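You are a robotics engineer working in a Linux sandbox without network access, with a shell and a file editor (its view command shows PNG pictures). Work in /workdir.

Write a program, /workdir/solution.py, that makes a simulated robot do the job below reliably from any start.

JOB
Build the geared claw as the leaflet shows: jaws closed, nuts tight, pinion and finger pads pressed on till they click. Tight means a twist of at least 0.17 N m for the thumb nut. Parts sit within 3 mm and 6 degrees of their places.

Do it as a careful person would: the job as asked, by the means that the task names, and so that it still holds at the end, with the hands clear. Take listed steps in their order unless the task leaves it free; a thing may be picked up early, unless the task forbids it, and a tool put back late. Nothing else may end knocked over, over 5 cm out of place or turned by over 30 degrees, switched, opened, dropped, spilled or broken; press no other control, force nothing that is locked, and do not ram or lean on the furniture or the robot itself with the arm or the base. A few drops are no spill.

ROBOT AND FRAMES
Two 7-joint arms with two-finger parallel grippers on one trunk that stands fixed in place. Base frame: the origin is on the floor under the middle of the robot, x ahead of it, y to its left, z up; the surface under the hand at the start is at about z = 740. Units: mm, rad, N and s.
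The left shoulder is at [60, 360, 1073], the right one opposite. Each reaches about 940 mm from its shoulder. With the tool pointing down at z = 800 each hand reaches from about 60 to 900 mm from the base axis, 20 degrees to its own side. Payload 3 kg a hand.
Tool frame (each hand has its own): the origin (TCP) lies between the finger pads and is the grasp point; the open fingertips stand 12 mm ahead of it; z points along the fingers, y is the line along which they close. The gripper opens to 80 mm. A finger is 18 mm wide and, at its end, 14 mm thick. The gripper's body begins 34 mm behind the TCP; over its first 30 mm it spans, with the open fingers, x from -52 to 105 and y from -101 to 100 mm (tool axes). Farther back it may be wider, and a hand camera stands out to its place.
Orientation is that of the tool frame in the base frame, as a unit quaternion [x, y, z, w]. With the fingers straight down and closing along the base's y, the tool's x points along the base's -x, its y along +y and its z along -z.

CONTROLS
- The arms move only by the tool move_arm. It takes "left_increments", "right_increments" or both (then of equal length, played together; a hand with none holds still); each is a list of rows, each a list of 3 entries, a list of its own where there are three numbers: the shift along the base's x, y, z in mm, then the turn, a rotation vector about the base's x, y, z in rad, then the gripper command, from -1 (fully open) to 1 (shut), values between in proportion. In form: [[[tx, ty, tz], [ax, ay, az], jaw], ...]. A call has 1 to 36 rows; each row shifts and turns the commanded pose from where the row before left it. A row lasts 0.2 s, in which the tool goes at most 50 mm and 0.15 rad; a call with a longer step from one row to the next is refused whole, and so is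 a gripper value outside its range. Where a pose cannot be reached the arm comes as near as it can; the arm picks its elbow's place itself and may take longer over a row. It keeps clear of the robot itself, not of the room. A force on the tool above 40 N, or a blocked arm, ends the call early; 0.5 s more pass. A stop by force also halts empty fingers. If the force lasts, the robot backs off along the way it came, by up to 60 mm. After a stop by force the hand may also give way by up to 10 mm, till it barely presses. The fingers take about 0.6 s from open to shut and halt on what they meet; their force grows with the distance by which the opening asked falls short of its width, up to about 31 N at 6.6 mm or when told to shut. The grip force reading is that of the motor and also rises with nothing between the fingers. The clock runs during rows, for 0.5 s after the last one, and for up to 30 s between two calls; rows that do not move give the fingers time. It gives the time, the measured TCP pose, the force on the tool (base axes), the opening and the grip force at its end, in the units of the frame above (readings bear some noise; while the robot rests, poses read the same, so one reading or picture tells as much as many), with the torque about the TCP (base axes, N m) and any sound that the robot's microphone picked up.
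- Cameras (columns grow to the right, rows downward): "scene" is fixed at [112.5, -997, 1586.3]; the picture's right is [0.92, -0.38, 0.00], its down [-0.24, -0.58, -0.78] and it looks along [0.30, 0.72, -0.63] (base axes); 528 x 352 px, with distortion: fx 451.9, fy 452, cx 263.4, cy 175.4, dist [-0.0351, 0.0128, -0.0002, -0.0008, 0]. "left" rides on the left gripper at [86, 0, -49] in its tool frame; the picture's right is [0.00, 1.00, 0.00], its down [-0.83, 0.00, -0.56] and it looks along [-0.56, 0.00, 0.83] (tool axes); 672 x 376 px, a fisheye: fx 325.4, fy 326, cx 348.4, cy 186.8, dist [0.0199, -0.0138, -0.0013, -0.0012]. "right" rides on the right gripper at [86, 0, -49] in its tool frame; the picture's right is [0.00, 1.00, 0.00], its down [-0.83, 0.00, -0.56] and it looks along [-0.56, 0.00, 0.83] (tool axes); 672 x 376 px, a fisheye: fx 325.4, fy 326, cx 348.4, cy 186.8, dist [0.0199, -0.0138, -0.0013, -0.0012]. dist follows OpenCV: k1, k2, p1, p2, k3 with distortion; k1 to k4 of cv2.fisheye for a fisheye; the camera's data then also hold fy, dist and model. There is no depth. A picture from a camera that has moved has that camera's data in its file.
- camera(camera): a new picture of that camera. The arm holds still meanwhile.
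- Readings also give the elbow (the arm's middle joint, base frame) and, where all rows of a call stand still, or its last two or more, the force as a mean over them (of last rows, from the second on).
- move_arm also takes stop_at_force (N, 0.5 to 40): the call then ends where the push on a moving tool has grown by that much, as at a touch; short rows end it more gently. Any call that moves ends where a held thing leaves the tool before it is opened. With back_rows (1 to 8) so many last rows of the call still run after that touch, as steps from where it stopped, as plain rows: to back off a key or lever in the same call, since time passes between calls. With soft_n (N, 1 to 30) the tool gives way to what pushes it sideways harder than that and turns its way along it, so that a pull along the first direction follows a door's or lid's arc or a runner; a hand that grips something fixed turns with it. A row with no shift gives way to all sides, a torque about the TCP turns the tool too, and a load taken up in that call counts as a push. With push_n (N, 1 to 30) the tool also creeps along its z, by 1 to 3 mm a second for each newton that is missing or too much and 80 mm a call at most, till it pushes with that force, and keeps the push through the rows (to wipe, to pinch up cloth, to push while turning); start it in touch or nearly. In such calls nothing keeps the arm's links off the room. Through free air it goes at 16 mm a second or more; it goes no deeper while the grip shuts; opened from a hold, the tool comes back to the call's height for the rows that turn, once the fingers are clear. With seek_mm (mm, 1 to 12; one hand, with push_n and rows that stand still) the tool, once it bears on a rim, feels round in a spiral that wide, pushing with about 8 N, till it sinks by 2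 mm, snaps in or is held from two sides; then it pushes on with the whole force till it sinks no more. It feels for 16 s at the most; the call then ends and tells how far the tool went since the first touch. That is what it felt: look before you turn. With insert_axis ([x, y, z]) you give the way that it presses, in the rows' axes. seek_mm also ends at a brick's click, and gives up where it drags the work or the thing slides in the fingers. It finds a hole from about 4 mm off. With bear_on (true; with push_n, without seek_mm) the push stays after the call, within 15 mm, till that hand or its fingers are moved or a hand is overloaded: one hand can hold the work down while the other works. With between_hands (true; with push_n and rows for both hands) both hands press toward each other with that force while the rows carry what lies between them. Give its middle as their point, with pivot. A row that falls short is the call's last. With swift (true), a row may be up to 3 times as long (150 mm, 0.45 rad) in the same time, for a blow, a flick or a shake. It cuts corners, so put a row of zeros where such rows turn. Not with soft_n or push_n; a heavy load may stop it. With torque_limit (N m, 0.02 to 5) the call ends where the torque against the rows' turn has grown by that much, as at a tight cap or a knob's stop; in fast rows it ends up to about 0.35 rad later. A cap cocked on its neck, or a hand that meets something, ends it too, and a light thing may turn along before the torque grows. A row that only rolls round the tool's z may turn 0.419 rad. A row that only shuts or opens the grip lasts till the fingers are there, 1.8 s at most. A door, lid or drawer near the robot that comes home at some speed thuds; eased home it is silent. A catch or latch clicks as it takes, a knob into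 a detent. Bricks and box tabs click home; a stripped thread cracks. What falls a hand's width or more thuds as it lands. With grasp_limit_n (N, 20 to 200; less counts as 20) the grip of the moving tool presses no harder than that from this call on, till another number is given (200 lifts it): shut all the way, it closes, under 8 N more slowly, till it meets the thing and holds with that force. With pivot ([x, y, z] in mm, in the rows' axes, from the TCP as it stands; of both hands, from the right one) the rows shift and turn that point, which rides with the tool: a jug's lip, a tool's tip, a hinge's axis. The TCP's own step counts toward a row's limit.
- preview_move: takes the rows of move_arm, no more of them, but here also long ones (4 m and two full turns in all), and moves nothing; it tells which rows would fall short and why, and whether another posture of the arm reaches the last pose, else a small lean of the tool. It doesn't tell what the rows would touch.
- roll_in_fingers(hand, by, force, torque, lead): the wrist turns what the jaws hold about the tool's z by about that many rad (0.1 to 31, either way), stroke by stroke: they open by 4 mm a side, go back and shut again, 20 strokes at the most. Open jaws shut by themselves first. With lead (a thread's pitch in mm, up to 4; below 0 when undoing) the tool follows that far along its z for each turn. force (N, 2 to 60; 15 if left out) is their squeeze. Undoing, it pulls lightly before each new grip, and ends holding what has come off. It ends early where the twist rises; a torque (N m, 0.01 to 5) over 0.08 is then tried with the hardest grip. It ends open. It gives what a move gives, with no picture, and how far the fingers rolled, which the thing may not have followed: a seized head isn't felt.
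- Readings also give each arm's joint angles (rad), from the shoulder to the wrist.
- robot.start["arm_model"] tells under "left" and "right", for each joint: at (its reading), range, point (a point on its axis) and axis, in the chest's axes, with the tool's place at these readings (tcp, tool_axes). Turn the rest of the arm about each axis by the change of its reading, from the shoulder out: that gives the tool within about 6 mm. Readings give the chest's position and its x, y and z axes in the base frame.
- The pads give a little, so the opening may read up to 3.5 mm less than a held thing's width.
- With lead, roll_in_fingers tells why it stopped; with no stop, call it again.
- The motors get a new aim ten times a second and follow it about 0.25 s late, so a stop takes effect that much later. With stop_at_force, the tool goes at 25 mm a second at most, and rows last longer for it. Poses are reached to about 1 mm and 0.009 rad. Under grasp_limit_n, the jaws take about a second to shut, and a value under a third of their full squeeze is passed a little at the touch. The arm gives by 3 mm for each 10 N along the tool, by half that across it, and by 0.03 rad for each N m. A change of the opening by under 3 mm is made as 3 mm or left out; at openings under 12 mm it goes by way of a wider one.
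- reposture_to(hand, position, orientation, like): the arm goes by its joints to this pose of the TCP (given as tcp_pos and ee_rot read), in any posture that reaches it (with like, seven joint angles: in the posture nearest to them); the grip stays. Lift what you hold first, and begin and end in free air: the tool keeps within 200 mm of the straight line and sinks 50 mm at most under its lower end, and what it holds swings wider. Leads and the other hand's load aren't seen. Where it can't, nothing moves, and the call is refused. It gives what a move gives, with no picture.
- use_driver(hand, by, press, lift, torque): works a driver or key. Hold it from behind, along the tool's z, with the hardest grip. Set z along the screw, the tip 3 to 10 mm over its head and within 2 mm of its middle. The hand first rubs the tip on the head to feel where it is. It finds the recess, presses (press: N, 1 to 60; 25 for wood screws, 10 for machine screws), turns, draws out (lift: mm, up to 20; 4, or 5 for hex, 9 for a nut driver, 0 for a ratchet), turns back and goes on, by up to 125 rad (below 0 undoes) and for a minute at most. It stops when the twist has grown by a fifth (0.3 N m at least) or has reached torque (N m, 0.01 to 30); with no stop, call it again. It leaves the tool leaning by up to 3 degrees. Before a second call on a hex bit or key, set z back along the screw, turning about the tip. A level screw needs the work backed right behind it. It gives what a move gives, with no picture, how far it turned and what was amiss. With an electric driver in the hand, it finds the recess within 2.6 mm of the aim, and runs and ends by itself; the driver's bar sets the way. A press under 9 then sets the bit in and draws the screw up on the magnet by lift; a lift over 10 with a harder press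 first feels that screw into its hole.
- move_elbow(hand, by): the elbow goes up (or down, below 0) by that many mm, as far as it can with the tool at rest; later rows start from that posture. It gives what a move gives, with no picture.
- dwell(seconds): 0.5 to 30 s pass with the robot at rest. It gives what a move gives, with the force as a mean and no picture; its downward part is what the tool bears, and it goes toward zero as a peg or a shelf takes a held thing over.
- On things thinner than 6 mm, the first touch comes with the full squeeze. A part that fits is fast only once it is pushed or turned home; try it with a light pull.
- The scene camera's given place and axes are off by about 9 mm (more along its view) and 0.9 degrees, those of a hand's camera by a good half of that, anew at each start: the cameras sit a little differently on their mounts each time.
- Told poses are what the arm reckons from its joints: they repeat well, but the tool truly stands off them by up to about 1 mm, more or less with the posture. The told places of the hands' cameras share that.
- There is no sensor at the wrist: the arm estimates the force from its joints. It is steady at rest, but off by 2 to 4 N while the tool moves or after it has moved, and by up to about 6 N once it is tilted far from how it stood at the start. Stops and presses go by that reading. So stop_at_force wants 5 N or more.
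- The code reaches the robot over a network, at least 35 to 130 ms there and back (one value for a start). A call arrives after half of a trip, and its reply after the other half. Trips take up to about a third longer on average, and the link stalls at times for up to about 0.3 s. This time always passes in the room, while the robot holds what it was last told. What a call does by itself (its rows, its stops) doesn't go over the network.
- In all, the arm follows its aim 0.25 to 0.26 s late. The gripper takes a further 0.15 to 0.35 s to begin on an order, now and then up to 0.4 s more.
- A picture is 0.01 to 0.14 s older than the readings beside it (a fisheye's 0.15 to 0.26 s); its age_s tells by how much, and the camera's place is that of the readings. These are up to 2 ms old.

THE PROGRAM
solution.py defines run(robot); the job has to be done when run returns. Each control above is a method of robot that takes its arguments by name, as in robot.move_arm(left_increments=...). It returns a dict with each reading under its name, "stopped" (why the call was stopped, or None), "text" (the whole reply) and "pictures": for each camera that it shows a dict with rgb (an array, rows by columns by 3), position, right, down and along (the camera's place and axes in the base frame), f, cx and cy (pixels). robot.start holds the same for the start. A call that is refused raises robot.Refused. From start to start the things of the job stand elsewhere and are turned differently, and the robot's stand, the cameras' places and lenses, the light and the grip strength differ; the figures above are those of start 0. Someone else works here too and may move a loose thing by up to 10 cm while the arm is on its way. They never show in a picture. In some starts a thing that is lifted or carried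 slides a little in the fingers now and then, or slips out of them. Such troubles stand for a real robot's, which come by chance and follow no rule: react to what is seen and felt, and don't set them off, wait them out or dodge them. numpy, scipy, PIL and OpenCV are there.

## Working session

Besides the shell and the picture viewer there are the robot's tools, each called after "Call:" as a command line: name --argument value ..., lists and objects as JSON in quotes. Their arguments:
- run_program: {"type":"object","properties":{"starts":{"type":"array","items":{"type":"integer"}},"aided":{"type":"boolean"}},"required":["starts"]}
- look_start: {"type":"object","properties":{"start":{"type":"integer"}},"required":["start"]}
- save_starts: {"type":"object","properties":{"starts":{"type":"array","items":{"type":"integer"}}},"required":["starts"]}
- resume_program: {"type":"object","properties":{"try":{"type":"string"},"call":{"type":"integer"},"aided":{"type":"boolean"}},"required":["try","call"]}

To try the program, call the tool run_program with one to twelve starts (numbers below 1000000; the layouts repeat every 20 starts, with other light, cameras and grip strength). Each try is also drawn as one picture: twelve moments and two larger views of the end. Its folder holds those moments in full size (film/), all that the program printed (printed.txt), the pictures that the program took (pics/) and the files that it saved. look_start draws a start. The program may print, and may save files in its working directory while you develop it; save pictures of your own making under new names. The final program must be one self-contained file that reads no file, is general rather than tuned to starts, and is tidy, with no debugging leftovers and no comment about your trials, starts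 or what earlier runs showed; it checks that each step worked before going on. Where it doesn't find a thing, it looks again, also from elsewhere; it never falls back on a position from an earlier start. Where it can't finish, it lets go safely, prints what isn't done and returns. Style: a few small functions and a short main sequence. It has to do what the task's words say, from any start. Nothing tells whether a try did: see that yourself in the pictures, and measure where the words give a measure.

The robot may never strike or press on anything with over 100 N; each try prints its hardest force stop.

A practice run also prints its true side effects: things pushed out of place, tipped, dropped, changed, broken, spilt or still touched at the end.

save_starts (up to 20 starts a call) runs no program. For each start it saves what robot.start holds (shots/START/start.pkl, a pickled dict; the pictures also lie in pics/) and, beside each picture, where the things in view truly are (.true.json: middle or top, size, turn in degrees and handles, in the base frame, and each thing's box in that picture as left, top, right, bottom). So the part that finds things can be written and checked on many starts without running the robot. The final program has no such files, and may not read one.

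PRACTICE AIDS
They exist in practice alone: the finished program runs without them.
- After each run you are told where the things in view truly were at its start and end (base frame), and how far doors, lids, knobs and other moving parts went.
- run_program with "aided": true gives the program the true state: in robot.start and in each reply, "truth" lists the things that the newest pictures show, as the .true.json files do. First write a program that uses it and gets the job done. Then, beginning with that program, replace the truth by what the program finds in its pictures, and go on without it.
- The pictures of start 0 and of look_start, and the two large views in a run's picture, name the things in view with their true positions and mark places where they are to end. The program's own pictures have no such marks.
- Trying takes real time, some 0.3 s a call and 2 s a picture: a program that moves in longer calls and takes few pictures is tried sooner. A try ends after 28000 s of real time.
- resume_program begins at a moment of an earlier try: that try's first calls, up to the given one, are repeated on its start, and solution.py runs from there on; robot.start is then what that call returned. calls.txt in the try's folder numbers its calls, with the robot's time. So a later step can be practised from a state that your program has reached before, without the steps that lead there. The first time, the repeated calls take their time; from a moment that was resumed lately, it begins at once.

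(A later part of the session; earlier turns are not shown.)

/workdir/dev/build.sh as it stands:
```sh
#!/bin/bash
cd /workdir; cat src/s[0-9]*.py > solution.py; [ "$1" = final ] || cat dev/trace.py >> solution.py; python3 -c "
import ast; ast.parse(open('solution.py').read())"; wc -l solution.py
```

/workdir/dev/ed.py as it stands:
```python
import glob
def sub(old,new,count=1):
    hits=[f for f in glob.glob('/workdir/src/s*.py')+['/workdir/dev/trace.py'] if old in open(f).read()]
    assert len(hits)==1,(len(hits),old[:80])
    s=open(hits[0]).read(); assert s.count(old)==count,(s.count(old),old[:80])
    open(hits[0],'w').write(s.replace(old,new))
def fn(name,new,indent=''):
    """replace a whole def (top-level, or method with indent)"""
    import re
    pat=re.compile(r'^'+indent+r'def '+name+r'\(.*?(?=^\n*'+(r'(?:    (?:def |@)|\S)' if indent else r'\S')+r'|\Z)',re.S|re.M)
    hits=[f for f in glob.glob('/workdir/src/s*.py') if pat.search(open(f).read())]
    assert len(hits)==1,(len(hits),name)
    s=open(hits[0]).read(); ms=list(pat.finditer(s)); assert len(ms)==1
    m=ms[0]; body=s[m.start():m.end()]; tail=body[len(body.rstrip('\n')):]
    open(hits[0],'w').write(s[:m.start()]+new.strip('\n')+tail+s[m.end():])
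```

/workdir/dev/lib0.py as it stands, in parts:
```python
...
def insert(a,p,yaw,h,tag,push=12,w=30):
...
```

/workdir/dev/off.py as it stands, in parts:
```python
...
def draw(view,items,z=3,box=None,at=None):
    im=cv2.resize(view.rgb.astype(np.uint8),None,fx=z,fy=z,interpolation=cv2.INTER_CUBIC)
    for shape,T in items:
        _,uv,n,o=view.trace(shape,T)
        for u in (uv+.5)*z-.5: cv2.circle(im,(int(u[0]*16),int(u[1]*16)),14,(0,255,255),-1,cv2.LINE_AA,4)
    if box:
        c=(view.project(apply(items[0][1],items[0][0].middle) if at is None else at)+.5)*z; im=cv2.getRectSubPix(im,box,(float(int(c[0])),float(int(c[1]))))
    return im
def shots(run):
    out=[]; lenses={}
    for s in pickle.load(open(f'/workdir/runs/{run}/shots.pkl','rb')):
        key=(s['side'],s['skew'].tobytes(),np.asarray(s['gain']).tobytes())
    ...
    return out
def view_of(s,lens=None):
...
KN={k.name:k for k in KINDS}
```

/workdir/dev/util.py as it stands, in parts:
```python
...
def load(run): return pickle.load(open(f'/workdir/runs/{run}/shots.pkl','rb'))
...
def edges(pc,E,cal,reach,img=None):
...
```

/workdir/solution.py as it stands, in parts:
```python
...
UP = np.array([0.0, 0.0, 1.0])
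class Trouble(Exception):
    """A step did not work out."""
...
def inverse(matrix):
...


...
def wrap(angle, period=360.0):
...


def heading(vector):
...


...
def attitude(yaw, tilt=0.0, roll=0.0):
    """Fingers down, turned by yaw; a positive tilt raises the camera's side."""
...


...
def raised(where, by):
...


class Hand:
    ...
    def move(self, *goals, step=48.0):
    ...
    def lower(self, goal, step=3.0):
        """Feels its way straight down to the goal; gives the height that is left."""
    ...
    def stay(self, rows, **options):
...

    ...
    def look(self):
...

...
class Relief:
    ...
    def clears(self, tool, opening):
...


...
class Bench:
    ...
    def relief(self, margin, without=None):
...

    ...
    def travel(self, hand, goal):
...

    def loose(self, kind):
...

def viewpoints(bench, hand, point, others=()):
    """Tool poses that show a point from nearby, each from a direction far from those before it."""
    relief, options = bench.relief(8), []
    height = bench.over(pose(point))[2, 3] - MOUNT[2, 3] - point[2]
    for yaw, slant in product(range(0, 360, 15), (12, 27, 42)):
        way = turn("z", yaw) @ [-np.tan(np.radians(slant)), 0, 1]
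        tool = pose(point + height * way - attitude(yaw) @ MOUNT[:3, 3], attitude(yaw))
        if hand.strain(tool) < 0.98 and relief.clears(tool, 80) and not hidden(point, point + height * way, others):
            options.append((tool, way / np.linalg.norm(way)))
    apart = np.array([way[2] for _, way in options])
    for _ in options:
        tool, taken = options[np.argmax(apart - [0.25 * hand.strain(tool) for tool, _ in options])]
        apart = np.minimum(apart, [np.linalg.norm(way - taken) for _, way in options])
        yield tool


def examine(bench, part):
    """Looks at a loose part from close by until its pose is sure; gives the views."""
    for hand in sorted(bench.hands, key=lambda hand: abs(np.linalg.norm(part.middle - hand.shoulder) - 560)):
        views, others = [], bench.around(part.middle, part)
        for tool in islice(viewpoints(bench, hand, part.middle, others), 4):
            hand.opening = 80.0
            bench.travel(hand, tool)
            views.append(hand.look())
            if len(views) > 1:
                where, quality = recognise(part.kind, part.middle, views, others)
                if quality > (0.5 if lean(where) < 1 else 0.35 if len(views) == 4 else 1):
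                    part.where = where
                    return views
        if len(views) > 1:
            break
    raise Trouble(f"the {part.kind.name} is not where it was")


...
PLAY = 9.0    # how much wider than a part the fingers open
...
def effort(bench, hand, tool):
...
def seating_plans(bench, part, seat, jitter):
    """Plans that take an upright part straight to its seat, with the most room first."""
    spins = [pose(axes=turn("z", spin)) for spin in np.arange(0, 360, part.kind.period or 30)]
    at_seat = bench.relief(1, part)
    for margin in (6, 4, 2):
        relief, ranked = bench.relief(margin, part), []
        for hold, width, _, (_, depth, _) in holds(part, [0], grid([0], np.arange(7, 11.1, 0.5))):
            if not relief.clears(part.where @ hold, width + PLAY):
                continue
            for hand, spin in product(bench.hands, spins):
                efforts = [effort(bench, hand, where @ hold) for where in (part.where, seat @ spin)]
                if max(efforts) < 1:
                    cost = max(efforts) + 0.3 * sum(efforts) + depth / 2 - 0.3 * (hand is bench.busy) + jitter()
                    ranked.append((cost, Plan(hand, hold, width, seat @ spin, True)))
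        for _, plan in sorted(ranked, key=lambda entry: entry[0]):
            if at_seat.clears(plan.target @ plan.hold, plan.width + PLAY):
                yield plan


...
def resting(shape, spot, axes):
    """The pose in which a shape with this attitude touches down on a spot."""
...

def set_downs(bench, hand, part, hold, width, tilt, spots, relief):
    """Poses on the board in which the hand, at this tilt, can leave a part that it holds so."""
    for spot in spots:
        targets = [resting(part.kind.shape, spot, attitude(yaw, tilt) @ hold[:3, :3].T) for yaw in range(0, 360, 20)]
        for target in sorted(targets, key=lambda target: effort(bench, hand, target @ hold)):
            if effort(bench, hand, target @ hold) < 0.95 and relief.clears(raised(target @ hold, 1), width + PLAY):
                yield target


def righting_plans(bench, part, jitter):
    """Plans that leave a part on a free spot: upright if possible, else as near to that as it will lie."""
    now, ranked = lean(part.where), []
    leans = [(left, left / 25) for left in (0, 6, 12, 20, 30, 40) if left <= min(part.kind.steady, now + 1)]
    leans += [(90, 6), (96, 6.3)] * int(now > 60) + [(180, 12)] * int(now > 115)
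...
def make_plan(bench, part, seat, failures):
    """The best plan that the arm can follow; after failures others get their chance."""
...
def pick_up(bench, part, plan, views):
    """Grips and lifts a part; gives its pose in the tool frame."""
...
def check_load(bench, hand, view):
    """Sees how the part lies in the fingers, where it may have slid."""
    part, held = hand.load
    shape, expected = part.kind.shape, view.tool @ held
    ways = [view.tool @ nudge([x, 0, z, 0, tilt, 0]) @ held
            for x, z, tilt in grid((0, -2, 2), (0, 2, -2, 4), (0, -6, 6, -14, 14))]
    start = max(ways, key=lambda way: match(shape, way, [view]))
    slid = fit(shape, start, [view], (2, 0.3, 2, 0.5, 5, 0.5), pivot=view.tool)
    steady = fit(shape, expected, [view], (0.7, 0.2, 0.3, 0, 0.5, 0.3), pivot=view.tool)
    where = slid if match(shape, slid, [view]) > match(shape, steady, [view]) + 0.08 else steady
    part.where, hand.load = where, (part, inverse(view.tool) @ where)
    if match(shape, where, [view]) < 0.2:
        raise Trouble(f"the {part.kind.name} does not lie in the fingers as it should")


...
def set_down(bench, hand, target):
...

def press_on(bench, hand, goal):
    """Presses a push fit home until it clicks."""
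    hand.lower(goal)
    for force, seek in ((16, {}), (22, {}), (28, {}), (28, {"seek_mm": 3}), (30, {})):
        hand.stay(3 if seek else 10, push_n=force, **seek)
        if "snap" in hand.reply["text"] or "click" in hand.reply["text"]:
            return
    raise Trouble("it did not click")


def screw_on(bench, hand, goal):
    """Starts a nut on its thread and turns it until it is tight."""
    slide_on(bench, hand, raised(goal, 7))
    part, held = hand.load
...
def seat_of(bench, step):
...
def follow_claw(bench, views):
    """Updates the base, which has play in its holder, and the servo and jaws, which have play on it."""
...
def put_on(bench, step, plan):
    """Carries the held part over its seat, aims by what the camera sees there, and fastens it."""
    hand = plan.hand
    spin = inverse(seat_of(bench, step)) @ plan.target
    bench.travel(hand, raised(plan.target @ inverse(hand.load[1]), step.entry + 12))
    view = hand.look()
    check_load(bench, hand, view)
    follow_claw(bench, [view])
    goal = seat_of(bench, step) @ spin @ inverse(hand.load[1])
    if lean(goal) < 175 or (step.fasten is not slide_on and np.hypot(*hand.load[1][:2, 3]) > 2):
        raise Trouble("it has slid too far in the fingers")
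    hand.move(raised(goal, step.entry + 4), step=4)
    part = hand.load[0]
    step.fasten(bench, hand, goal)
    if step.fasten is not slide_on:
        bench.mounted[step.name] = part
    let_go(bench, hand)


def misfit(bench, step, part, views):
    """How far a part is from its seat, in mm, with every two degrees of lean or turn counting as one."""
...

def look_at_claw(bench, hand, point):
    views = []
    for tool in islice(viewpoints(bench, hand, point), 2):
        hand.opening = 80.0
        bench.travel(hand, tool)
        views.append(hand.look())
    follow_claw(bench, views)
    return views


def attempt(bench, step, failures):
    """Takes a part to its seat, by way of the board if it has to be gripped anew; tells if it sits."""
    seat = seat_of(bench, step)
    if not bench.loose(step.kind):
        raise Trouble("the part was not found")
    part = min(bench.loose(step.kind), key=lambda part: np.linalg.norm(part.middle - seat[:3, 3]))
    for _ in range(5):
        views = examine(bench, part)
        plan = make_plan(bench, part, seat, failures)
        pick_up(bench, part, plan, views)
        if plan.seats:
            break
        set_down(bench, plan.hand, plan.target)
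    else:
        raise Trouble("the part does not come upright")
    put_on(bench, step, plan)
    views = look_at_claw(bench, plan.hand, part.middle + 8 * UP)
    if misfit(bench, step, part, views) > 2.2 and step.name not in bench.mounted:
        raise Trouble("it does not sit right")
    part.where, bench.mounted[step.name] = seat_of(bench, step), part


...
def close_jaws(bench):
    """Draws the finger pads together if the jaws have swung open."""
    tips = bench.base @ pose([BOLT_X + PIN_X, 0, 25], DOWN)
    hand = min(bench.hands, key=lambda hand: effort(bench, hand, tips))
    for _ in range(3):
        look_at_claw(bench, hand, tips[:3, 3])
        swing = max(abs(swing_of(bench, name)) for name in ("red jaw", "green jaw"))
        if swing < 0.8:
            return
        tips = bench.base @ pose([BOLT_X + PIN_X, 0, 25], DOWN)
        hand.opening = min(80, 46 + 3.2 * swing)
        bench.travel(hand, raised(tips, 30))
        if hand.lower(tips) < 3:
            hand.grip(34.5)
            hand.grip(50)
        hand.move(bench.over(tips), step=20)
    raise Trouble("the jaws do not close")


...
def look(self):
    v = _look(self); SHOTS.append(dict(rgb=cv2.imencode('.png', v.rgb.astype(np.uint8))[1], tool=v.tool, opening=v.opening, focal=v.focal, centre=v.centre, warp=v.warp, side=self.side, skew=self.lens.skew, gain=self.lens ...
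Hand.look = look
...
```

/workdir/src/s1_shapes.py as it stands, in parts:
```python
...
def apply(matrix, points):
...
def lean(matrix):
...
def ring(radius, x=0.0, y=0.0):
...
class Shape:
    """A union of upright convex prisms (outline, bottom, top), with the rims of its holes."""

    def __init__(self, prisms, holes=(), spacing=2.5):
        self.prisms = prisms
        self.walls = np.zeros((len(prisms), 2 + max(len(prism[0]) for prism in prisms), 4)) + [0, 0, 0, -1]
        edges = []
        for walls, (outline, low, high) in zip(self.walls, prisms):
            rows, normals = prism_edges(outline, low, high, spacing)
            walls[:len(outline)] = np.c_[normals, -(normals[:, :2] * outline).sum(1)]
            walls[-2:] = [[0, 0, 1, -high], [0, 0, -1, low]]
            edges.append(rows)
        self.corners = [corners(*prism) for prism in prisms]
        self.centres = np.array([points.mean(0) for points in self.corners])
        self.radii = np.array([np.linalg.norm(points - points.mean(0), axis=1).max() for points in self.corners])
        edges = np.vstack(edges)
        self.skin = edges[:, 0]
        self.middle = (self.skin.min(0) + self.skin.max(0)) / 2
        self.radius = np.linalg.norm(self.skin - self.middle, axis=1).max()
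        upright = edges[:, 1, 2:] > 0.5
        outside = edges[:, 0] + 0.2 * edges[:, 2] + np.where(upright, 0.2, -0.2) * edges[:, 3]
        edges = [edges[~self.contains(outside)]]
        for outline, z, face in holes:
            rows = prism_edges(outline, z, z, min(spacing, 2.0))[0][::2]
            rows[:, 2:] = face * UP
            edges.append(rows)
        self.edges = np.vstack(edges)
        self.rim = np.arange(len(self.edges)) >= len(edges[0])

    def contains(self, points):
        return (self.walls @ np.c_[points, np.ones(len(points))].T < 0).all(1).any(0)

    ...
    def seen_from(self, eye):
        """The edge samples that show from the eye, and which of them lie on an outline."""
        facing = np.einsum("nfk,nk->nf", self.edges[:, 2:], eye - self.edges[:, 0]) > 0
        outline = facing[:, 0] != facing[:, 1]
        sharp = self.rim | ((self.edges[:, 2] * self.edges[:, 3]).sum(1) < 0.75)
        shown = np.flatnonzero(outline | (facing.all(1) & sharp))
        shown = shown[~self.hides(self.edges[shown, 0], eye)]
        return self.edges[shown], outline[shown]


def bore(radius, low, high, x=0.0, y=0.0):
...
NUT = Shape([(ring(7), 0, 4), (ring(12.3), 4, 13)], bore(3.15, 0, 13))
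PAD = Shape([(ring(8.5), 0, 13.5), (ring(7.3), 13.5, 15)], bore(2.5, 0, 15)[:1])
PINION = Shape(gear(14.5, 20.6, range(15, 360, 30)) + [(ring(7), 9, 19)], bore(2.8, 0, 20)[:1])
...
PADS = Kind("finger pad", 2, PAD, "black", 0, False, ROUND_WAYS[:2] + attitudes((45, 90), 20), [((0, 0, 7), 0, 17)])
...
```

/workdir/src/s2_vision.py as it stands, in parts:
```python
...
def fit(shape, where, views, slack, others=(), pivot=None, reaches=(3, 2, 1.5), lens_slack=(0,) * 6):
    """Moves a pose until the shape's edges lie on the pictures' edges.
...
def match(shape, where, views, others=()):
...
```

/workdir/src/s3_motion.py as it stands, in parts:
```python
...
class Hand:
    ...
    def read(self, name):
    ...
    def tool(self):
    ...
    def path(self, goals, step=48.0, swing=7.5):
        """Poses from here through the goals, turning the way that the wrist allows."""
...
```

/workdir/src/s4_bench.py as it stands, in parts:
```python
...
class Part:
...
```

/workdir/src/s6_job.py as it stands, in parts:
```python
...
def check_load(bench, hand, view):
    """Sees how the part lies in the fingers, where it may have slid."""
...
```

```bash
cd /workdir; cat > /tmp/b.py <<'EOF'
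exec(open('/workdir/dev/off.py').read())
S=[s for s in shots('015_start11') if s['tag']=='put_on' and 'pad' in s['step']]
ims=[]
for s in S:
    v=view_of(s); T=v.tool@s['load'][1]
    ims.append(np.vstack([draw(v,[],5,(420,380),at=apply(T,PAD.middle)),draw(v,[(PAD,T)],5,(420,380))]))
    print([ (t['name'],t['centre'],t.get('tilt')) for t in s['truth'] if 'pad' in t['name']], apply(T,PAD.middle))
cv2.imwrite('v/a.png',np.hstack(ims)[...,::-1])
EOF
python3 /tmp/b.py
```

```text
[('finger pad', [681.0, -104.0, 761.0], 0), ('finger pad', [505.0, -60.0, 826.0], 1)] [504.46 -60.46 825.46]
[('finger pad', [505.0, -78.0, 829.0], 0), ('finger pad', [503.0, -61.0, 805.0], 0)] [504.91 -78.59 827.02]
[('finger pad', [504.0, -79.0, 826.0], 0), ('finger pad', [503.0, -61.0, 805.0], 0)] [504.4  -78.24 825.97]
```

View /workdir/v/a.png

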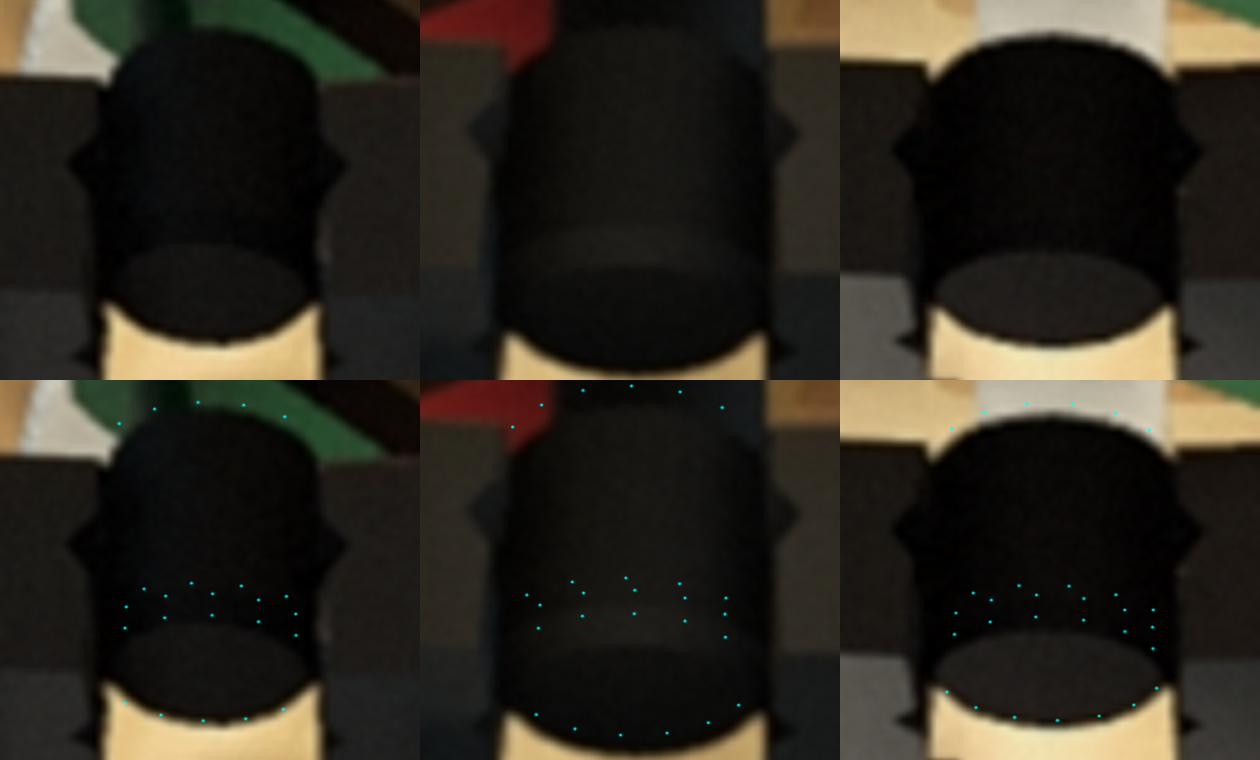

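```bash
cd /workdir; cat > /tmp/e.py <<'EOF'
import sys; sys.path.insert(0,'/workdir/dev')
from ed import *
sub('PAD = Shape([(ring(8.5), 0, 13.5), (ring(7.3), 13.5, 15)], bore(2.5, 0, 15)[:1])','PAD = Shape([(ring(8.5), 1.5, 13.5), (ring(7.3), 0, 15)], bore(2.5, 0, 15)[:1])')
EOF
python3 /tmp/e.py; cat > /tmp/b.py <<'EOF'
exec(open('/workdir/dev/off.py').read())
class H: pass
ims=[]
for run in sorted(glob.glob('runs/01[45]*/shots.pkl')):
  S=[s for s in shots(run.split('/')[1]) if s['tag']=='put_on' and s['load']]
  for s in S:
    v=view_of(s); k=KN[s['load'][0]]; h=H(); p=Part(k,None); h.load=p,s['load'][1]
    try: check_load(None,h,v)
    except Trouble as e: print(e)
    T=p.where; c=apply(T,k.shape.middle); t=min(s['truth'],key=lambda t:np.linalg.norm(c-t['centre']))
    print(run[5:16],s['step'],'d',(h.load[1]-s['load'][1])[:3,3],'lean',lean(T).round(1),t.get('tilt'),'err',c-t['centre'],'m',match(k.shape,T,[v]).round(2))
    if k is PADS: ims.append(draw(v,[(PAD,T)],5,(420,380)))
cv2.imwrite('v/a.png',np.hstack(ims[:4])[...,::-1])
EOF
python3 /tmp/b.py
```

```text
014_start0/ servo d [-0.73  0.21  0.01] lean 0.3 1 err [-0.9   0.53 -0.7 ] m 0.59
014_start0/ left spacer d [ 0.39  0.11 -0.01] lean 0.4 1 err [-0.23 -0.46  0.28] m 0.66
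014_start0/ right spacer d [0.63 0.16 0.  ] lean 0.0 0 err [-0.53 -0.85  0.62] m 0.69
014_start0/ red jaw d [ 0.12 -0.13 -0.1 ] lean 0.0 0 err [-0.15  0.39  0.09] m 0.75
014_start0/ green jaw d [ 0.53  0.26 -0.5 ] lean 0.3 0 err [-1.08  0.03  0.2 ] m 0.68
014_start1/ servo d [-0.08 -0.05 -0.12] lean 0.1 1 err [-0.75 -0.43  0.45] m 0.57
014_start1/ left spacer d [-0.13 -0.07 -0.19] lean 0.2 1 err [-0.89 -0.91  0.22] m 0.7
014_start1/ right spacer d [-0.25  0.02 -0.23] lean 0.1 1 err [-1.49 -0.56  0.34] m 0.75
014_start1/ red jaw d [ 0.03 -0.09 -0.08] lean 0.3 1 err [-1.53 -0.44  0.36] m 0.77
014_start1/ green jaw d [ 0.5   0.33 -0.31] lean 0.1 0 err [-0.93 -0.56 -0.06] m 0.68
014_start6/ servo d [-0.75  0.3  -0.3 ] lean 0.3 0 err [-0.29  0.83 -1.6 ] m 0.61
014_start6/ left spacer d [-0.27  0.12 -0.24] lean 0.2 0 err [-0.28  0.06  0.49] m 0.66
014_start6/ right spacer d [0.64 0.25 0.07] lean 0.3 0 err [-1.15 -1.45  0.78] m 0.69
014_start6/ red jaw d [1.73 0.42 7.95] lean 7.6 8 err [-0.55  0.01 -0.46] m 0.71
014_start6/ red jaw d [0.78 0.79 3.29] lean 1.4 4 err [-0.23  0.38  0.64] m 0.48
014_start6/ green jaw d [ 0.35  0.39 -0.73] lean 0.0 0 err [-0.43 -0.23 -1.  ] m 0.65
014_start7/ servo d [-0.16 -0.08 -0.08] lean 0.6 2 err [ 0.15  0.22 -0.47] m 0.54
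014_start7/ left spacer d [-0.05 -0.08 -0.26] lean 0.4 1 err [-0.32  0.41  0.47] m 0.7
014_start7/ right spacer d [ 0.05  0.1  -0.12] lean 0.1 0 err [-0.49 -1.08  1.02] m 0.67
014_start7/ red jaw d [ 0.05 -0.16  0.08] lean 0.3 0 err [0.36 0.34 0.29] m 0.73
014_start7/ green jaw d [ 1.97  0.15 -1.23] lean 0.2 0 err [-1.51  0.02 -0.55] m 0.7
014_start7/ bridge d [ 0.53  0.07 -0.05] lean 0.1 0 err [-0.87 -0.71 -0.59] m 0.73
014_start7/ left thumb nut d [0.13 0.03 0.05] lean 0.2 1 err [-0.78 -0.68 -0.26] m 0.76
014_start7/ right thumb nut d [-0.05 -0.1  -0.36] lean 0.6 1 err [-0.04 -0.6   0.09] m 0.82
014_start7/ pinion d [ 0.38  0.15 -0.1 ] lean 0.3 0 err [ 0.06 -0.7  -0.8 ] m 0.62
014_start7/ red finger pad d [ 2.21 -0.05 -1.04] lean 2.1 1 err [0.05 1.5  0.77] m 0.58
014_start7/ red finger pad d [ 0.63 -0.01  0.13] lean 0.2 0 err [ 0.41 -0.98 -1.21] m 0.36
014_start7/ red finger pad d [-0.48 -0.06 -0.13] lean 0.1 1 err [-0.4  -0.99  0.28] m 0.37
015_start11 servo d [0.07 0.14 0.02] lean 0.2 1 err [ 0.67 -0.13 -0.04] m 0.52
015_start11 left spacer d [ 0.01  0.05 -0.23] lean 0.5 180 err [-0.22  0.33  0.17] m 0.73
015_start11 right spacer d [-0.58  0.09 -0.4 ] lean 0.2 0 err [0.39 0.75 1.23] m 0.75
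015_start11 red jaw d [ 0.17  0.02 -0.29] lean 0.2 0 err [ 0.42 -0.52 -0.35] m 0.76
015_start11 green jaw d [0.15 0.39 0.19] lean 0.2 0 err [-0.35  0.65  0.11] m 0.62
015_start11 bridge d [ 0.    0.28 -0.51] lean 0.2 0 err [-0.15 -0.82  0.86] m 0.71
015_start11 left thumb nut d [-0.61  0.23 -0.24] lean 0.4 0 err [0.38 0.39 0.13] m 0.77
015_start11 right thumb nut d [0.09 0.24 0.03] lean 0.5 1 err [0.29 0.02 0.77] m 0.71
015_start11 pinion d [-0.42  0.03 -0.17] lean 0.5 1 err [ 1.02  0.62 -0.99] m 0.62
015_start11 red finger pad d [ 1.2   0.17 -0.43] lean 3.8 1 err [-0.55  0.25 -0.14] m 0.45
015_start11 green finger pad d [ 0.67  0.06 -1.99] lean 7.1 0 err [-0.15 -2.17 -0.05] m 0.37
015_start11 green finger pad d [ 3.03  0.01 -1.82] lean 3.0 0 err [0.43 3.37 1.76] m 0.66
```

View /workdir/v/a.png

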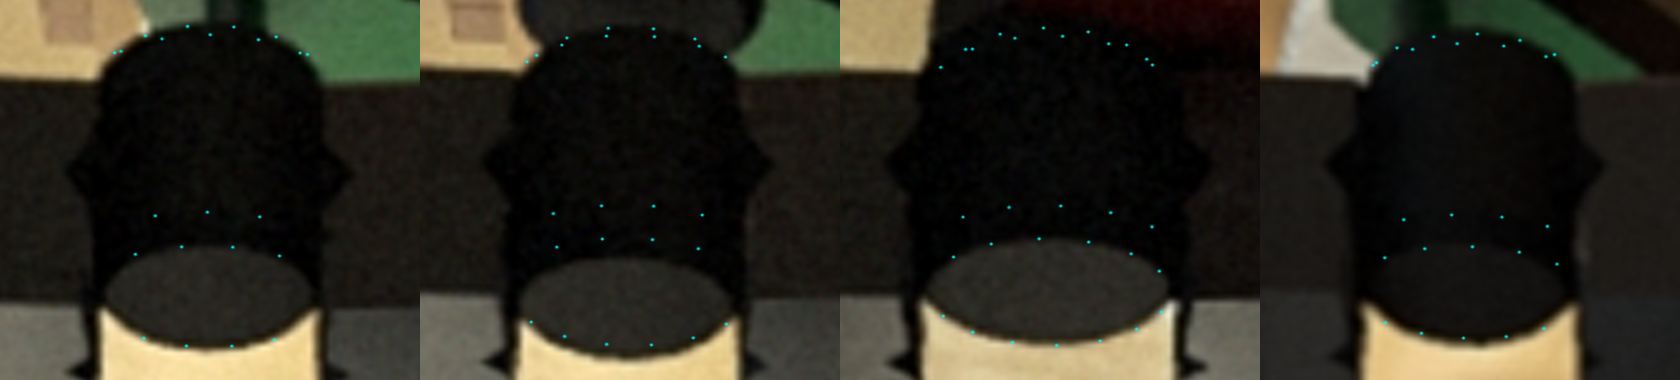

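```bash
cd /workdir; cat > /tmp/b.py <<'EOF'
exec(open('/workdir/dev/off.py').read())
ims=[]
for run in ('014_start7','015_start11'):
  for s in shots(run):
    if s['step'] and 'pad' in s['step'] and s['tag'] in ('pick_up','put_on','examine'):
        v=view_of(s); v.rgb=255*(v.rgb/255)**0.55
        T=v.tool@s['load'][1] if s['load'] else min((w for n,w in s['parts'] if n=='finger pad'),key=lambda w:np.linalg.norm((w-v.tool)[:2,3]))
        ims.append(draw(v,[],4,(280,320),at=apply(T,PAD.middle)))
print(len(ims), [t for t in s['truth'] if 'pad' in t['name']])
ims=ims[:18]
cv2.imwrite('v/a.png',np.vstack([np.hstack(ims[i:i+6]) for i in (0,6,12)])[...,::-1])
EOF
python3 /tmp/b.py
```

```text
24 [{'name': 'finger pad', 'centre': [504.0, -79.0, 805.0], 'size': [17.0, 17.0, 15.0], 'yaw': 33.0, 'tilt': 0, 'foot_top_z': [798.0, 813.0]}, {'name': 'finger pad', 'centre': [504.0, -62.0, 805.0], 'size': [17.0, 17.0, 15.0], 'yaw': -156.0, 'tilt': 0, 'foot_top_z': [798.0, 813.0]}]
```

View /workdir/v/a.png

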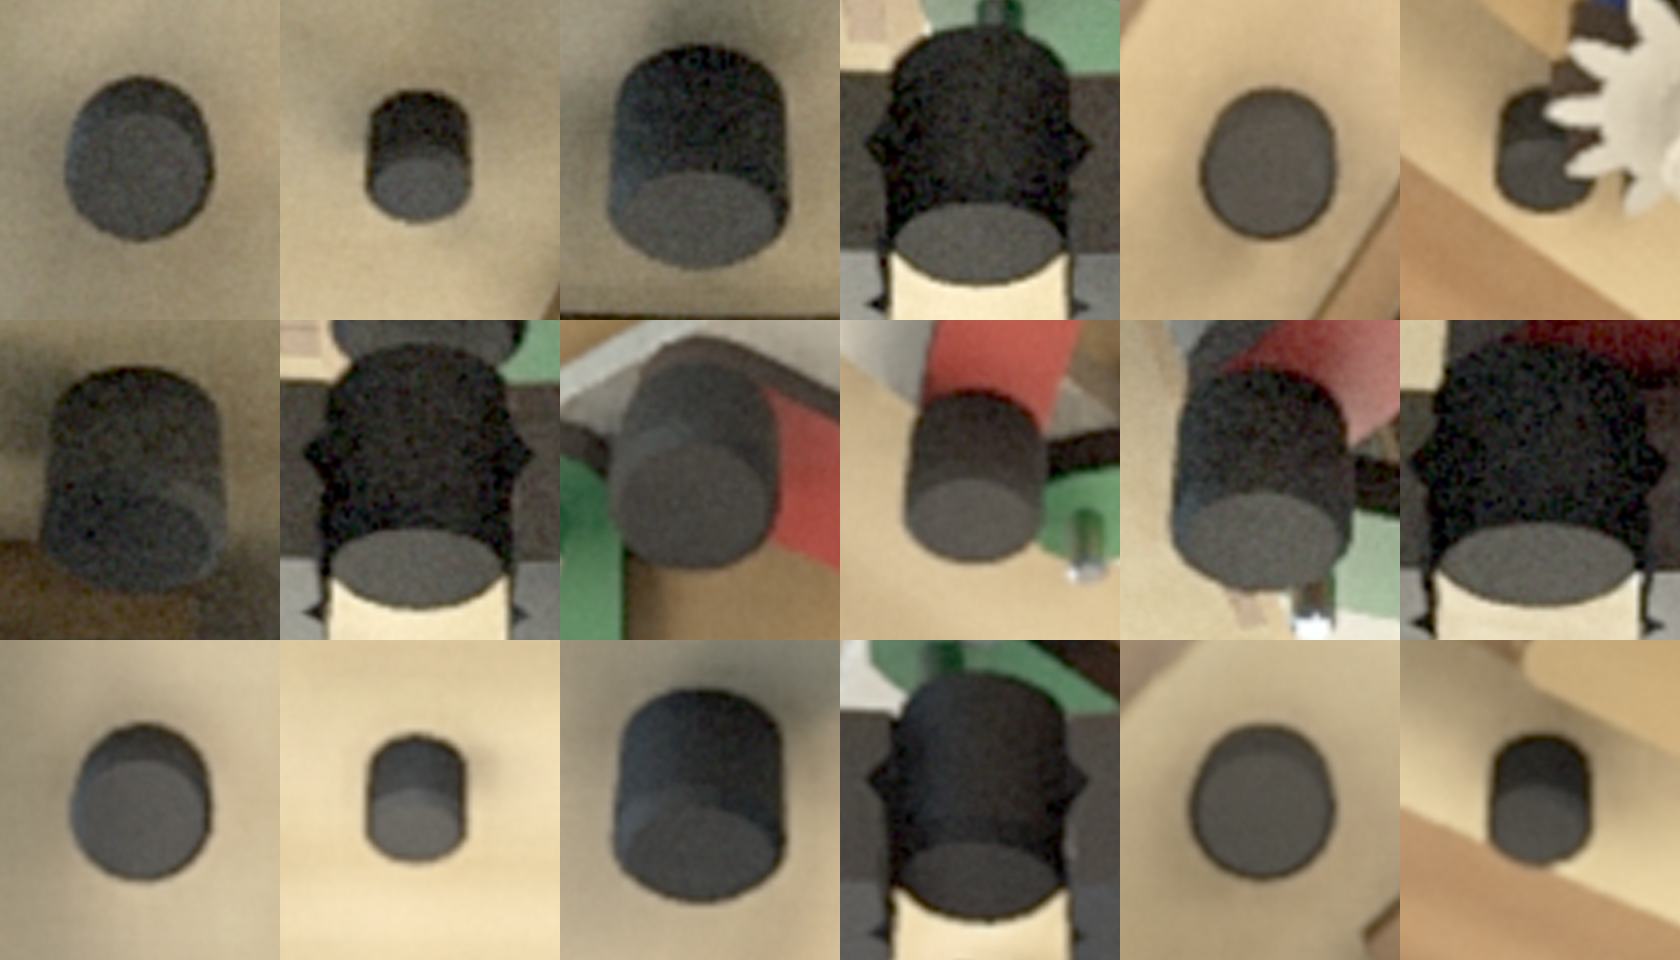

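```bash
cd /workdir; cat > /tmp/e.py <<'EOF'
import sys; sys.path.insert(0,'/workdir/dev')
from ed import *
sub('''    """A union of upright convex prisms (outline, bottom, top), with the rims of its holes."""

    def __init__(self, prisms, holes=(), spacing=2.5):''','''    """A union of upright convex prisms (outline, bottom, top), with the rims of its holes.

    Edges at the blunt heights show only as outlines.
    """

    def __init__(self, prisms, holes=(), spacing=2.5, blunt=()):''')
sub('''        self.rim = np.arange(len(self.edges)) >= len(edges[0])
''','''        rim = np.arange(len(self.edges)) >= len(edges[0])
        crease = (self.edges[:, 2] * self.edges[:, 3]).sum(1) < 0.75
        self.sharp = rim | (crease & ~np.isin(self.edges[:, 0, 2], blunt))
''')
sub('''        sharp = self.rim | ((self.edges[:, 2] * self.edges[:, 3]).sum(1) < 0.75)
        shown = np.flatnonzero(outline | (facing.all(1) & sharp))''','''        shown = np.flatnonzero(outline | (facing.all(1) & self.sharp))''')
EOF
python3 /tmp/e.py; cat > /tmp/b.py <<'EOF'
exec(open('/workdir/dev/off.py').read())
G=[]
for run in ('014_start7','015_start11'):
  g=[]
  for s in shots(run):
    if s['step'] and 'pad' in s['step'] and s['tag'] in ('pick_up','examine'):
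        g.append(view_of(s))
        if s['tag']=='pick_up':
            G.append((g,min((w for n,w in s['parts'] if n=='finger pad'),key=lambda w:np.linalg.norm((w-g[-1].tool)[:2,3])))); g=[]
G=[g for g in G if g[1][2,3]<770]
def sc(R,rt,ht,rb,hb,H=15):
    sh=Shape([(ring(R),hb,H-ht),(ring(rt),H-ht,H)]+([(ring(rb),0,hb)] if hb else []),spacing=1.5,blunt=[hb,H-ht])
    o=[]
    for V,T in G:
        T=fit(sh,T,V,(1,1,1,0,0,0)); o.append(match(sh,T,V))
    return np.mean(o)
p=[8.5,7.5,2,7.8,1,15]
for it in range(2):
  for i,vals in enumerate([(8.3,8.5,8.7,8.9),(7.2,7.4,7.6,7.8,8),(1,1.5,2,2.5,3),(7.2,7.5,7.8,8.1),(0,.5,1,1.5,2),(14.5,15,15.5)]):
    r=[sc(*(p[:i]+[v]+p[i+1:])) for v in vals]; p[i]=vals[int(np.argmax(r))]; print(i,vals,np.round(r,3))
print(p)
EOF
python3 /tmp/b.py
```

```text
0 (8.3, 8.5, 8.7, 8.9) [0.69 0.69 0.7  0.69]
1 (7.2, 7.4, 7.6, 7.8, 8) [0.7  0.7  0.7  0.69 0.7 ]
2 (1, 1.5, 2, 2.5, 3) [0.7  0.7  0.7  0.69 0.69]
3 (7.2, 7.5, 7.8, 8.1) [0.7  0.7  0.7  0.71]
4 (0, 0.5, 1, 1.5, 2) [0.71 0.71 0.71 0.71 0.7 ]
5 (14.5, 15, 15.5) [0.7  0.71 0.72]
0 (8.3, 8.5, 8.7, 8.9) [0.71 0.72 0.72 0.68]
1 (7.2, 7.4, 7.6, 7.8, 8) [0.72 0.71 0.71 0.7  0.7 ]
2 (1, 1.5, 2, 2.5, 3) [0.72 0.72 0.71 0.71 0.7 ]
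3 (7.2, 7.5, 7.8, 8.1) [0.71 0.71 0.71 0.72]
4 (0, 0.5, 1, 1.5, 2) [0.71 0.72 0.72 0.71 0.7 ]
5 (14.5, 15, 15.5) [0.7  0.71 0.72]
[8.5, 7.2, 1, 8.1, 0.5, 15.5]
```

```bash
cd /workdir; cat > /tmp/b.py <<'EOF'
exec(open('/workdir/dev/off.py').read())
class H: pass
S=[s for run in ('014_start7','015_start11') for s in shots(run) if s['tag']=='put_on' and 'pad' in s['step']]
V=[view_of(s) for s in S]
for R,rt,ht,hb in ((8.5,7.5,2,0),(8.5,7.5,2,.7),(8.5,7.7,2,.7),(8.5,7.3,2,.7),(8.5,7.7,2,0)):
  PADS.shape=Shape([(ring(R),hb,15-ht),(ring(rt),15-ht,15)],spacing=1.5,blunt=[15-ht]); print(R,rt,ht,hb)
  for s,v in zip(S,V):
    k=PADS; h=H(); p=Part(k,None); h.load=p,s['load'][1]
    try: check_load(None,h,v)
    except Trouble as e: print(e)
    T=p.where; c=apply(T,[0,0,7.5]); t=min(s['truth'],key=lambda t:np.linalg.norm(c-t['centre']))
    print('   held',h.load[1][:3,3],'lean',lean(T).round(1),t.get('tilt'),'err',(c-t['centre'])@v.tool[:3,:3],'m',match(k.shape,T,[v]).round(2))
EOF
python3 /tmp/b.py
```

```text
8.5 7.5 2 0
   held [-0.09 -0.01 14.19] lean 0.2 1 err [-0.96  0.08  0.19] m 0.52
   held [ 1.19  0.04 12.44] lean 2.5 0 err [-0.46  0.46 -0.05] m 0.53
   held [ 0.5  -0.07 13.93] lean 0.3 1 err [-0.81 -0.15 -0.26] m 0.55
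   held [-0.05 -0.08 13.96] lean 0.3 1 err [-0.86 -0.71  0.46] m 0.35
   held [-2.16  0.02 13.04] lean 0.2 0 err [-0.76  0.11  1.64] m 0.36
   held [-1.15  0.05 13.17] lean 0.1 0 err [-0.32  0.44 -0.04] m 0.63
8.5 7.5 2 0.7
   held [ 1.85 -0.09 13.52] lean 2.5 1 err [ 0.65 -0.   -0.47] m 0.55
   held [-0.1  -0.01 13.53] lean 0.4 0 err [-1.4   0.41  1.03] m 0.41
   held [ 4.17 -0.04 12.3 ] lean 3.3 1 err [ 2.46 -0.12 -1.89] m 0.56
   held [ 0.3   0.01 14.01] lean 0.3 1 err [-0.48 -0.63  0.51] m 0.34
   held [-1.51  0.02 13.11] lean 0.2 0 err [-0.11  0.11  1.71] m 0.3
   held [ 2.38  0.08 11.63] lean 3.3 0 err [ 2.78  0.48 -1.56] m 0.65
8.5 7.7 2 0.7
   held [ 1.94 -0.08 13.55] lean 3.1 1 err [ 0.67  0.01 -0.44] m 0.51
   held [-0.14 -0.   13.53] lean 0.3 0 err [-1.44  0.41  1.03] m 0.41
   held [ 3.58 -0.03 12.63] lean 3.7 1 err [ 1.81 -0.11 -1.55] m 0.53
   held [ 1.83  0.03 13.33] lean 3.8 1 err [ 0.53 -0.6  -0.15] m 0.39
   held [-1.7   0.15 12.97] lean 0.3 0 err [-0.29  0.23  1.56] m 0.32
   held [ 2.61  0.09 11.59] lean 4.1 0 err [ 2.9   0.49 -1.59] m 0.63
8.5 7.3 2 0.7
   held [ 0.3  -0.03 14.14] lean 0.2 1 err [-0.55  0.06  0.15] m 0.56
   held [ 3.38  0.03 11.44] lean 2.7 0 err [ 1.69  0.44 -1.05] m 0.54
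   held [ 0.19 -0.06 13.95] lean 0.3 1 err [-1.12 -0.14 -0.25] m 0.47
   held [ 0.15  0.03 13.93] lean 0.2 1 err [-0.65 -0.6   0.44] m 0.4
   held [-1.56  0.04 13.18] lean 0.2 0 err [-0.16  0.13  1.77] m 0.3
   held [ 2.25  0.1  11.61] lean 2.5 0 err [ 2.76  0.49 -1.59] m 0.65
8.5 7.7 2 0
   held [-0.13 -0.08 14.02] lean 0.1 1 err [-0.99  0.01  0.03] m 0.48
   held [-0.7   0.02 13.52] lean 0.3 0 err [-2.    0.44  1.02] m 0.39
   held [ 2.2  -0.15 13.28] lean 3.2 1 err [ 0.5  -0.22 -0.91] m 0.55
   held [-0.   -0.09 14.01] lean 0.2 1 err [-0.8  -0.72  0.51] m 0.3
   held [-2.12  0.13 12.9 ] lean 0.3 0 err [-0.7   0.22  1.5 ] m 0.35
   held [-1.21  0.04 13.23] lean 0.0 0 err [-0.36  0.43  0.02] m 0.59
```

```bash
cd /workdir; cat > /tmp/e.py <<'EOF'
import sys; sys.path.insert(0,'/workdir/dev')
from ed import *
sub('PAD = Shape([(ring(8.5), 1.5, 13.5), (ring(7.3), 0, 15)], bore(2.5, 0, 15)[:1])','PAD = Shape([(ring(8.5), 0, 13), (ring(7.5), 13, 15)], bore(2.5, 0, 15)[:1], 1.5, blunt=[13])')
fn('set_downs','''
def set_downs(bench, hand, part, hold, width, tilt, spots, relief):
    """Poses on the board in which the hand, at this tilt, can leave a part that it holds so."""
    def cost(target):
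        askew = wrap(heading(target[:, 0]) - heading(bench.base[:, 0]), part.kind.period or 1)
        return effort(bench, hand, target @ hold) + abs(askew) / 150

    for spot in spots:
        targets = [resting(part.kind.shape, spot, attitude(yaw, tilt) @ hold[:3, :3].T) for yaw in range(0, 360, 20)]
        for target in sorted(targets, key=cost):
            if effort(bench, hand, target @ hold) < 0.95 and relief.clears(raised(target @ hold, 1), width + PLAY):
                yield target
''')
fn('press_on','''
def press_on(bench, hand, goal):
    """Presses a push fit home until it clicks, feeling round for the hole if it does not enter."""
    hand.lower(goal)
    for force in (16, 22, 25, 28, 30):
        if force > 16 and hand.tool[2, 3] - goal[2, 3] > 5:
            hand.stay(3, push_n=force, seek_mm=4)
        else:
            hand.stay(10, push_n=force)
        if "snap" in hand.reply["text"] or "click" in hand.reply["text"]:
            return
    raise Trouble("it did not click")
''')
sub('''    if match(shape, where, [view]) < 0.2:
        raise Trouble(f"the {part.kind.name} does not lie''','''    if match(shape, where, [view]) < 0.12:
        raise Trouble(f"the {part.kind.name} does not lie''')
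sub('''    goal = seat_of(bench, step) @ spin @ inverse(hand.load[1])
    if lean(goal) < 175 or (step.fasten is not slide_on and np.hypot(*hand.load[1][:2, 3]) > 2):
        raise Trouble("it has slid too far in the fingers")
    hand.move(raised(goal, step.entry + 4), step=4)
    part = hand.load[0]
''','''    part, held = hand.load
    goal = seat_of(bench, step) @ spin @ inverse(held)
    off_axis = step.fasten is not slide_on and np.hypot(*held[:2, 3]) > 2
    if lean(goal) < 175 or off_axis or not bench.relief(0, part).clears(raised(goal, 1), plan.width):
        raise Trouble("it has slid too far in the fingers")
    hand.move(raised(goal, step.entry + 4), step=4)
''')
fn('look_at_claw','''
def look_at_claw(bench, point):
    """Two close views of a point of the claw, if possible by the hand that is there."""
    for hand in sorted(bench.hands, key=lambda hand: hand is not bench.busy):
        views = list(islice(close_views(bench, hand, point), 2))
        if len(views) == 2:
            follow_claw(bench, views)
            return views
    raise Trouble("the claw cannot be seen")
''')
sub('look_at_claw(bench, plan.hand, part.middle + 8 * UP)','look_at_claw(bench, part.middle + 8 * UP)')
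sub('look_at_claw(bench, hand, tips[:3, 3])','look_at_claw(bench, tips[:3, 3])')
sub('''def viewpoints(bench, hand, point, others=()):
    """Tool poses that show a point from nearby, each from a direction far from those before it."""''','''def close_views(bench, hand, point, others=()):
    """Views of a point from nearby, each from a direction far from those before it."""''')
sub('''for _, way in options])
        yield tool
''','''for _, way in options])
        hand.opening = 80.0
        bench.travel(hand, tool)
        yield hand.look()
''')
sub('''        for tool in islice(viewpoints(bench, hand, part.middle, others), 4):
            hand.opening = 80.0
            bench.travel(hand, tool)
            views.append(hand.look())
''','''        for view in islice(close_views(bench, hand, part.middle, others), 4):
            views.append(view)
''')
sub('''tag=traceback.extract_stack()[-2].name''','''tag=traceback.extract_stack()[-2 - (traceback.extract_stack()[-2].name == 'close_views')].name''')
sub('''            for hand, spin in product(bench.hands, spins):
''','''            able = [hand for hand in bench.hands if effort(bench, hand, part.where @ hold) < 1]
            for hand, spin in product(able, spins):
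''')
fn('attempt','''
def bring_to_seat(bench, step, part, failures):
    """Takes a part to its seat, by way of the board if it has to be gripped anew; gives views of it there."""
    for _ in range(5):
        views = examine(bench, part)
        if np.linalg.norm((part.where - seat_of(bench, step))[:3, 3]) < 2 and step.fasten is slide_on:
            follow_claw(bench, views)
            if misfit(bench, step, part, views) < 2.2:
                return views
        plan = make_plan(bench, part, seat_of(bench, step), failures)
        pick_up(bench, part, plan, views)
        if plan.seats:
            put_on(bench, step, plan)
            return look_at_claw(bench, part.middle + 8 * UP)
        set_down(bench, plan.hand, plan.target)
    raise Trouble("the part does not come upright")


def attempt(bench, step, failures):
    if not bench.loose(step.kind):
        raise Trouble("the part was not found")
    part = min(bench.loose(step.kind), key=lambda part: np.linalg.norm(part.middle - seat_of(bench, step)[:3, 3]))
    views = bring_to_seat(bench, step, part, failures)
    if misfit(bench, step, part, views) > 2.2 and step.name not in bench.mounted:
        raise Trouble("it does not sit right")
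    part.where, bench.mounted[step.name] = seat_of(bench, step), part
''')
EOF
python3 /tmp/e.py; dev/build.sh; python3 dev/plans.py 0 3 6; python3 -m pyflakes solution.py 2>/dev/null | head
```

```text
1441 solution.py
0  ser:l(l0,t-0>-0,l0)L spa:R spa:R red:R gre:R bri:L thu:L thu:L pin:R fin:L fin:L 12
3  ser:l(l0,t10>10,l0)!L spa:L spa:L red:L gre:R bri:R thu:l(l92,t42>-30,l20)L thu:r(l42,t-2>40,l0)R pin:R fin:L fin:L 12
6  ser:r(l0,t-0>-0,l0)R spa:L spa:R red:R gre:R bri:L thu:L thu:L pin:L fin:L fin:L 12
```

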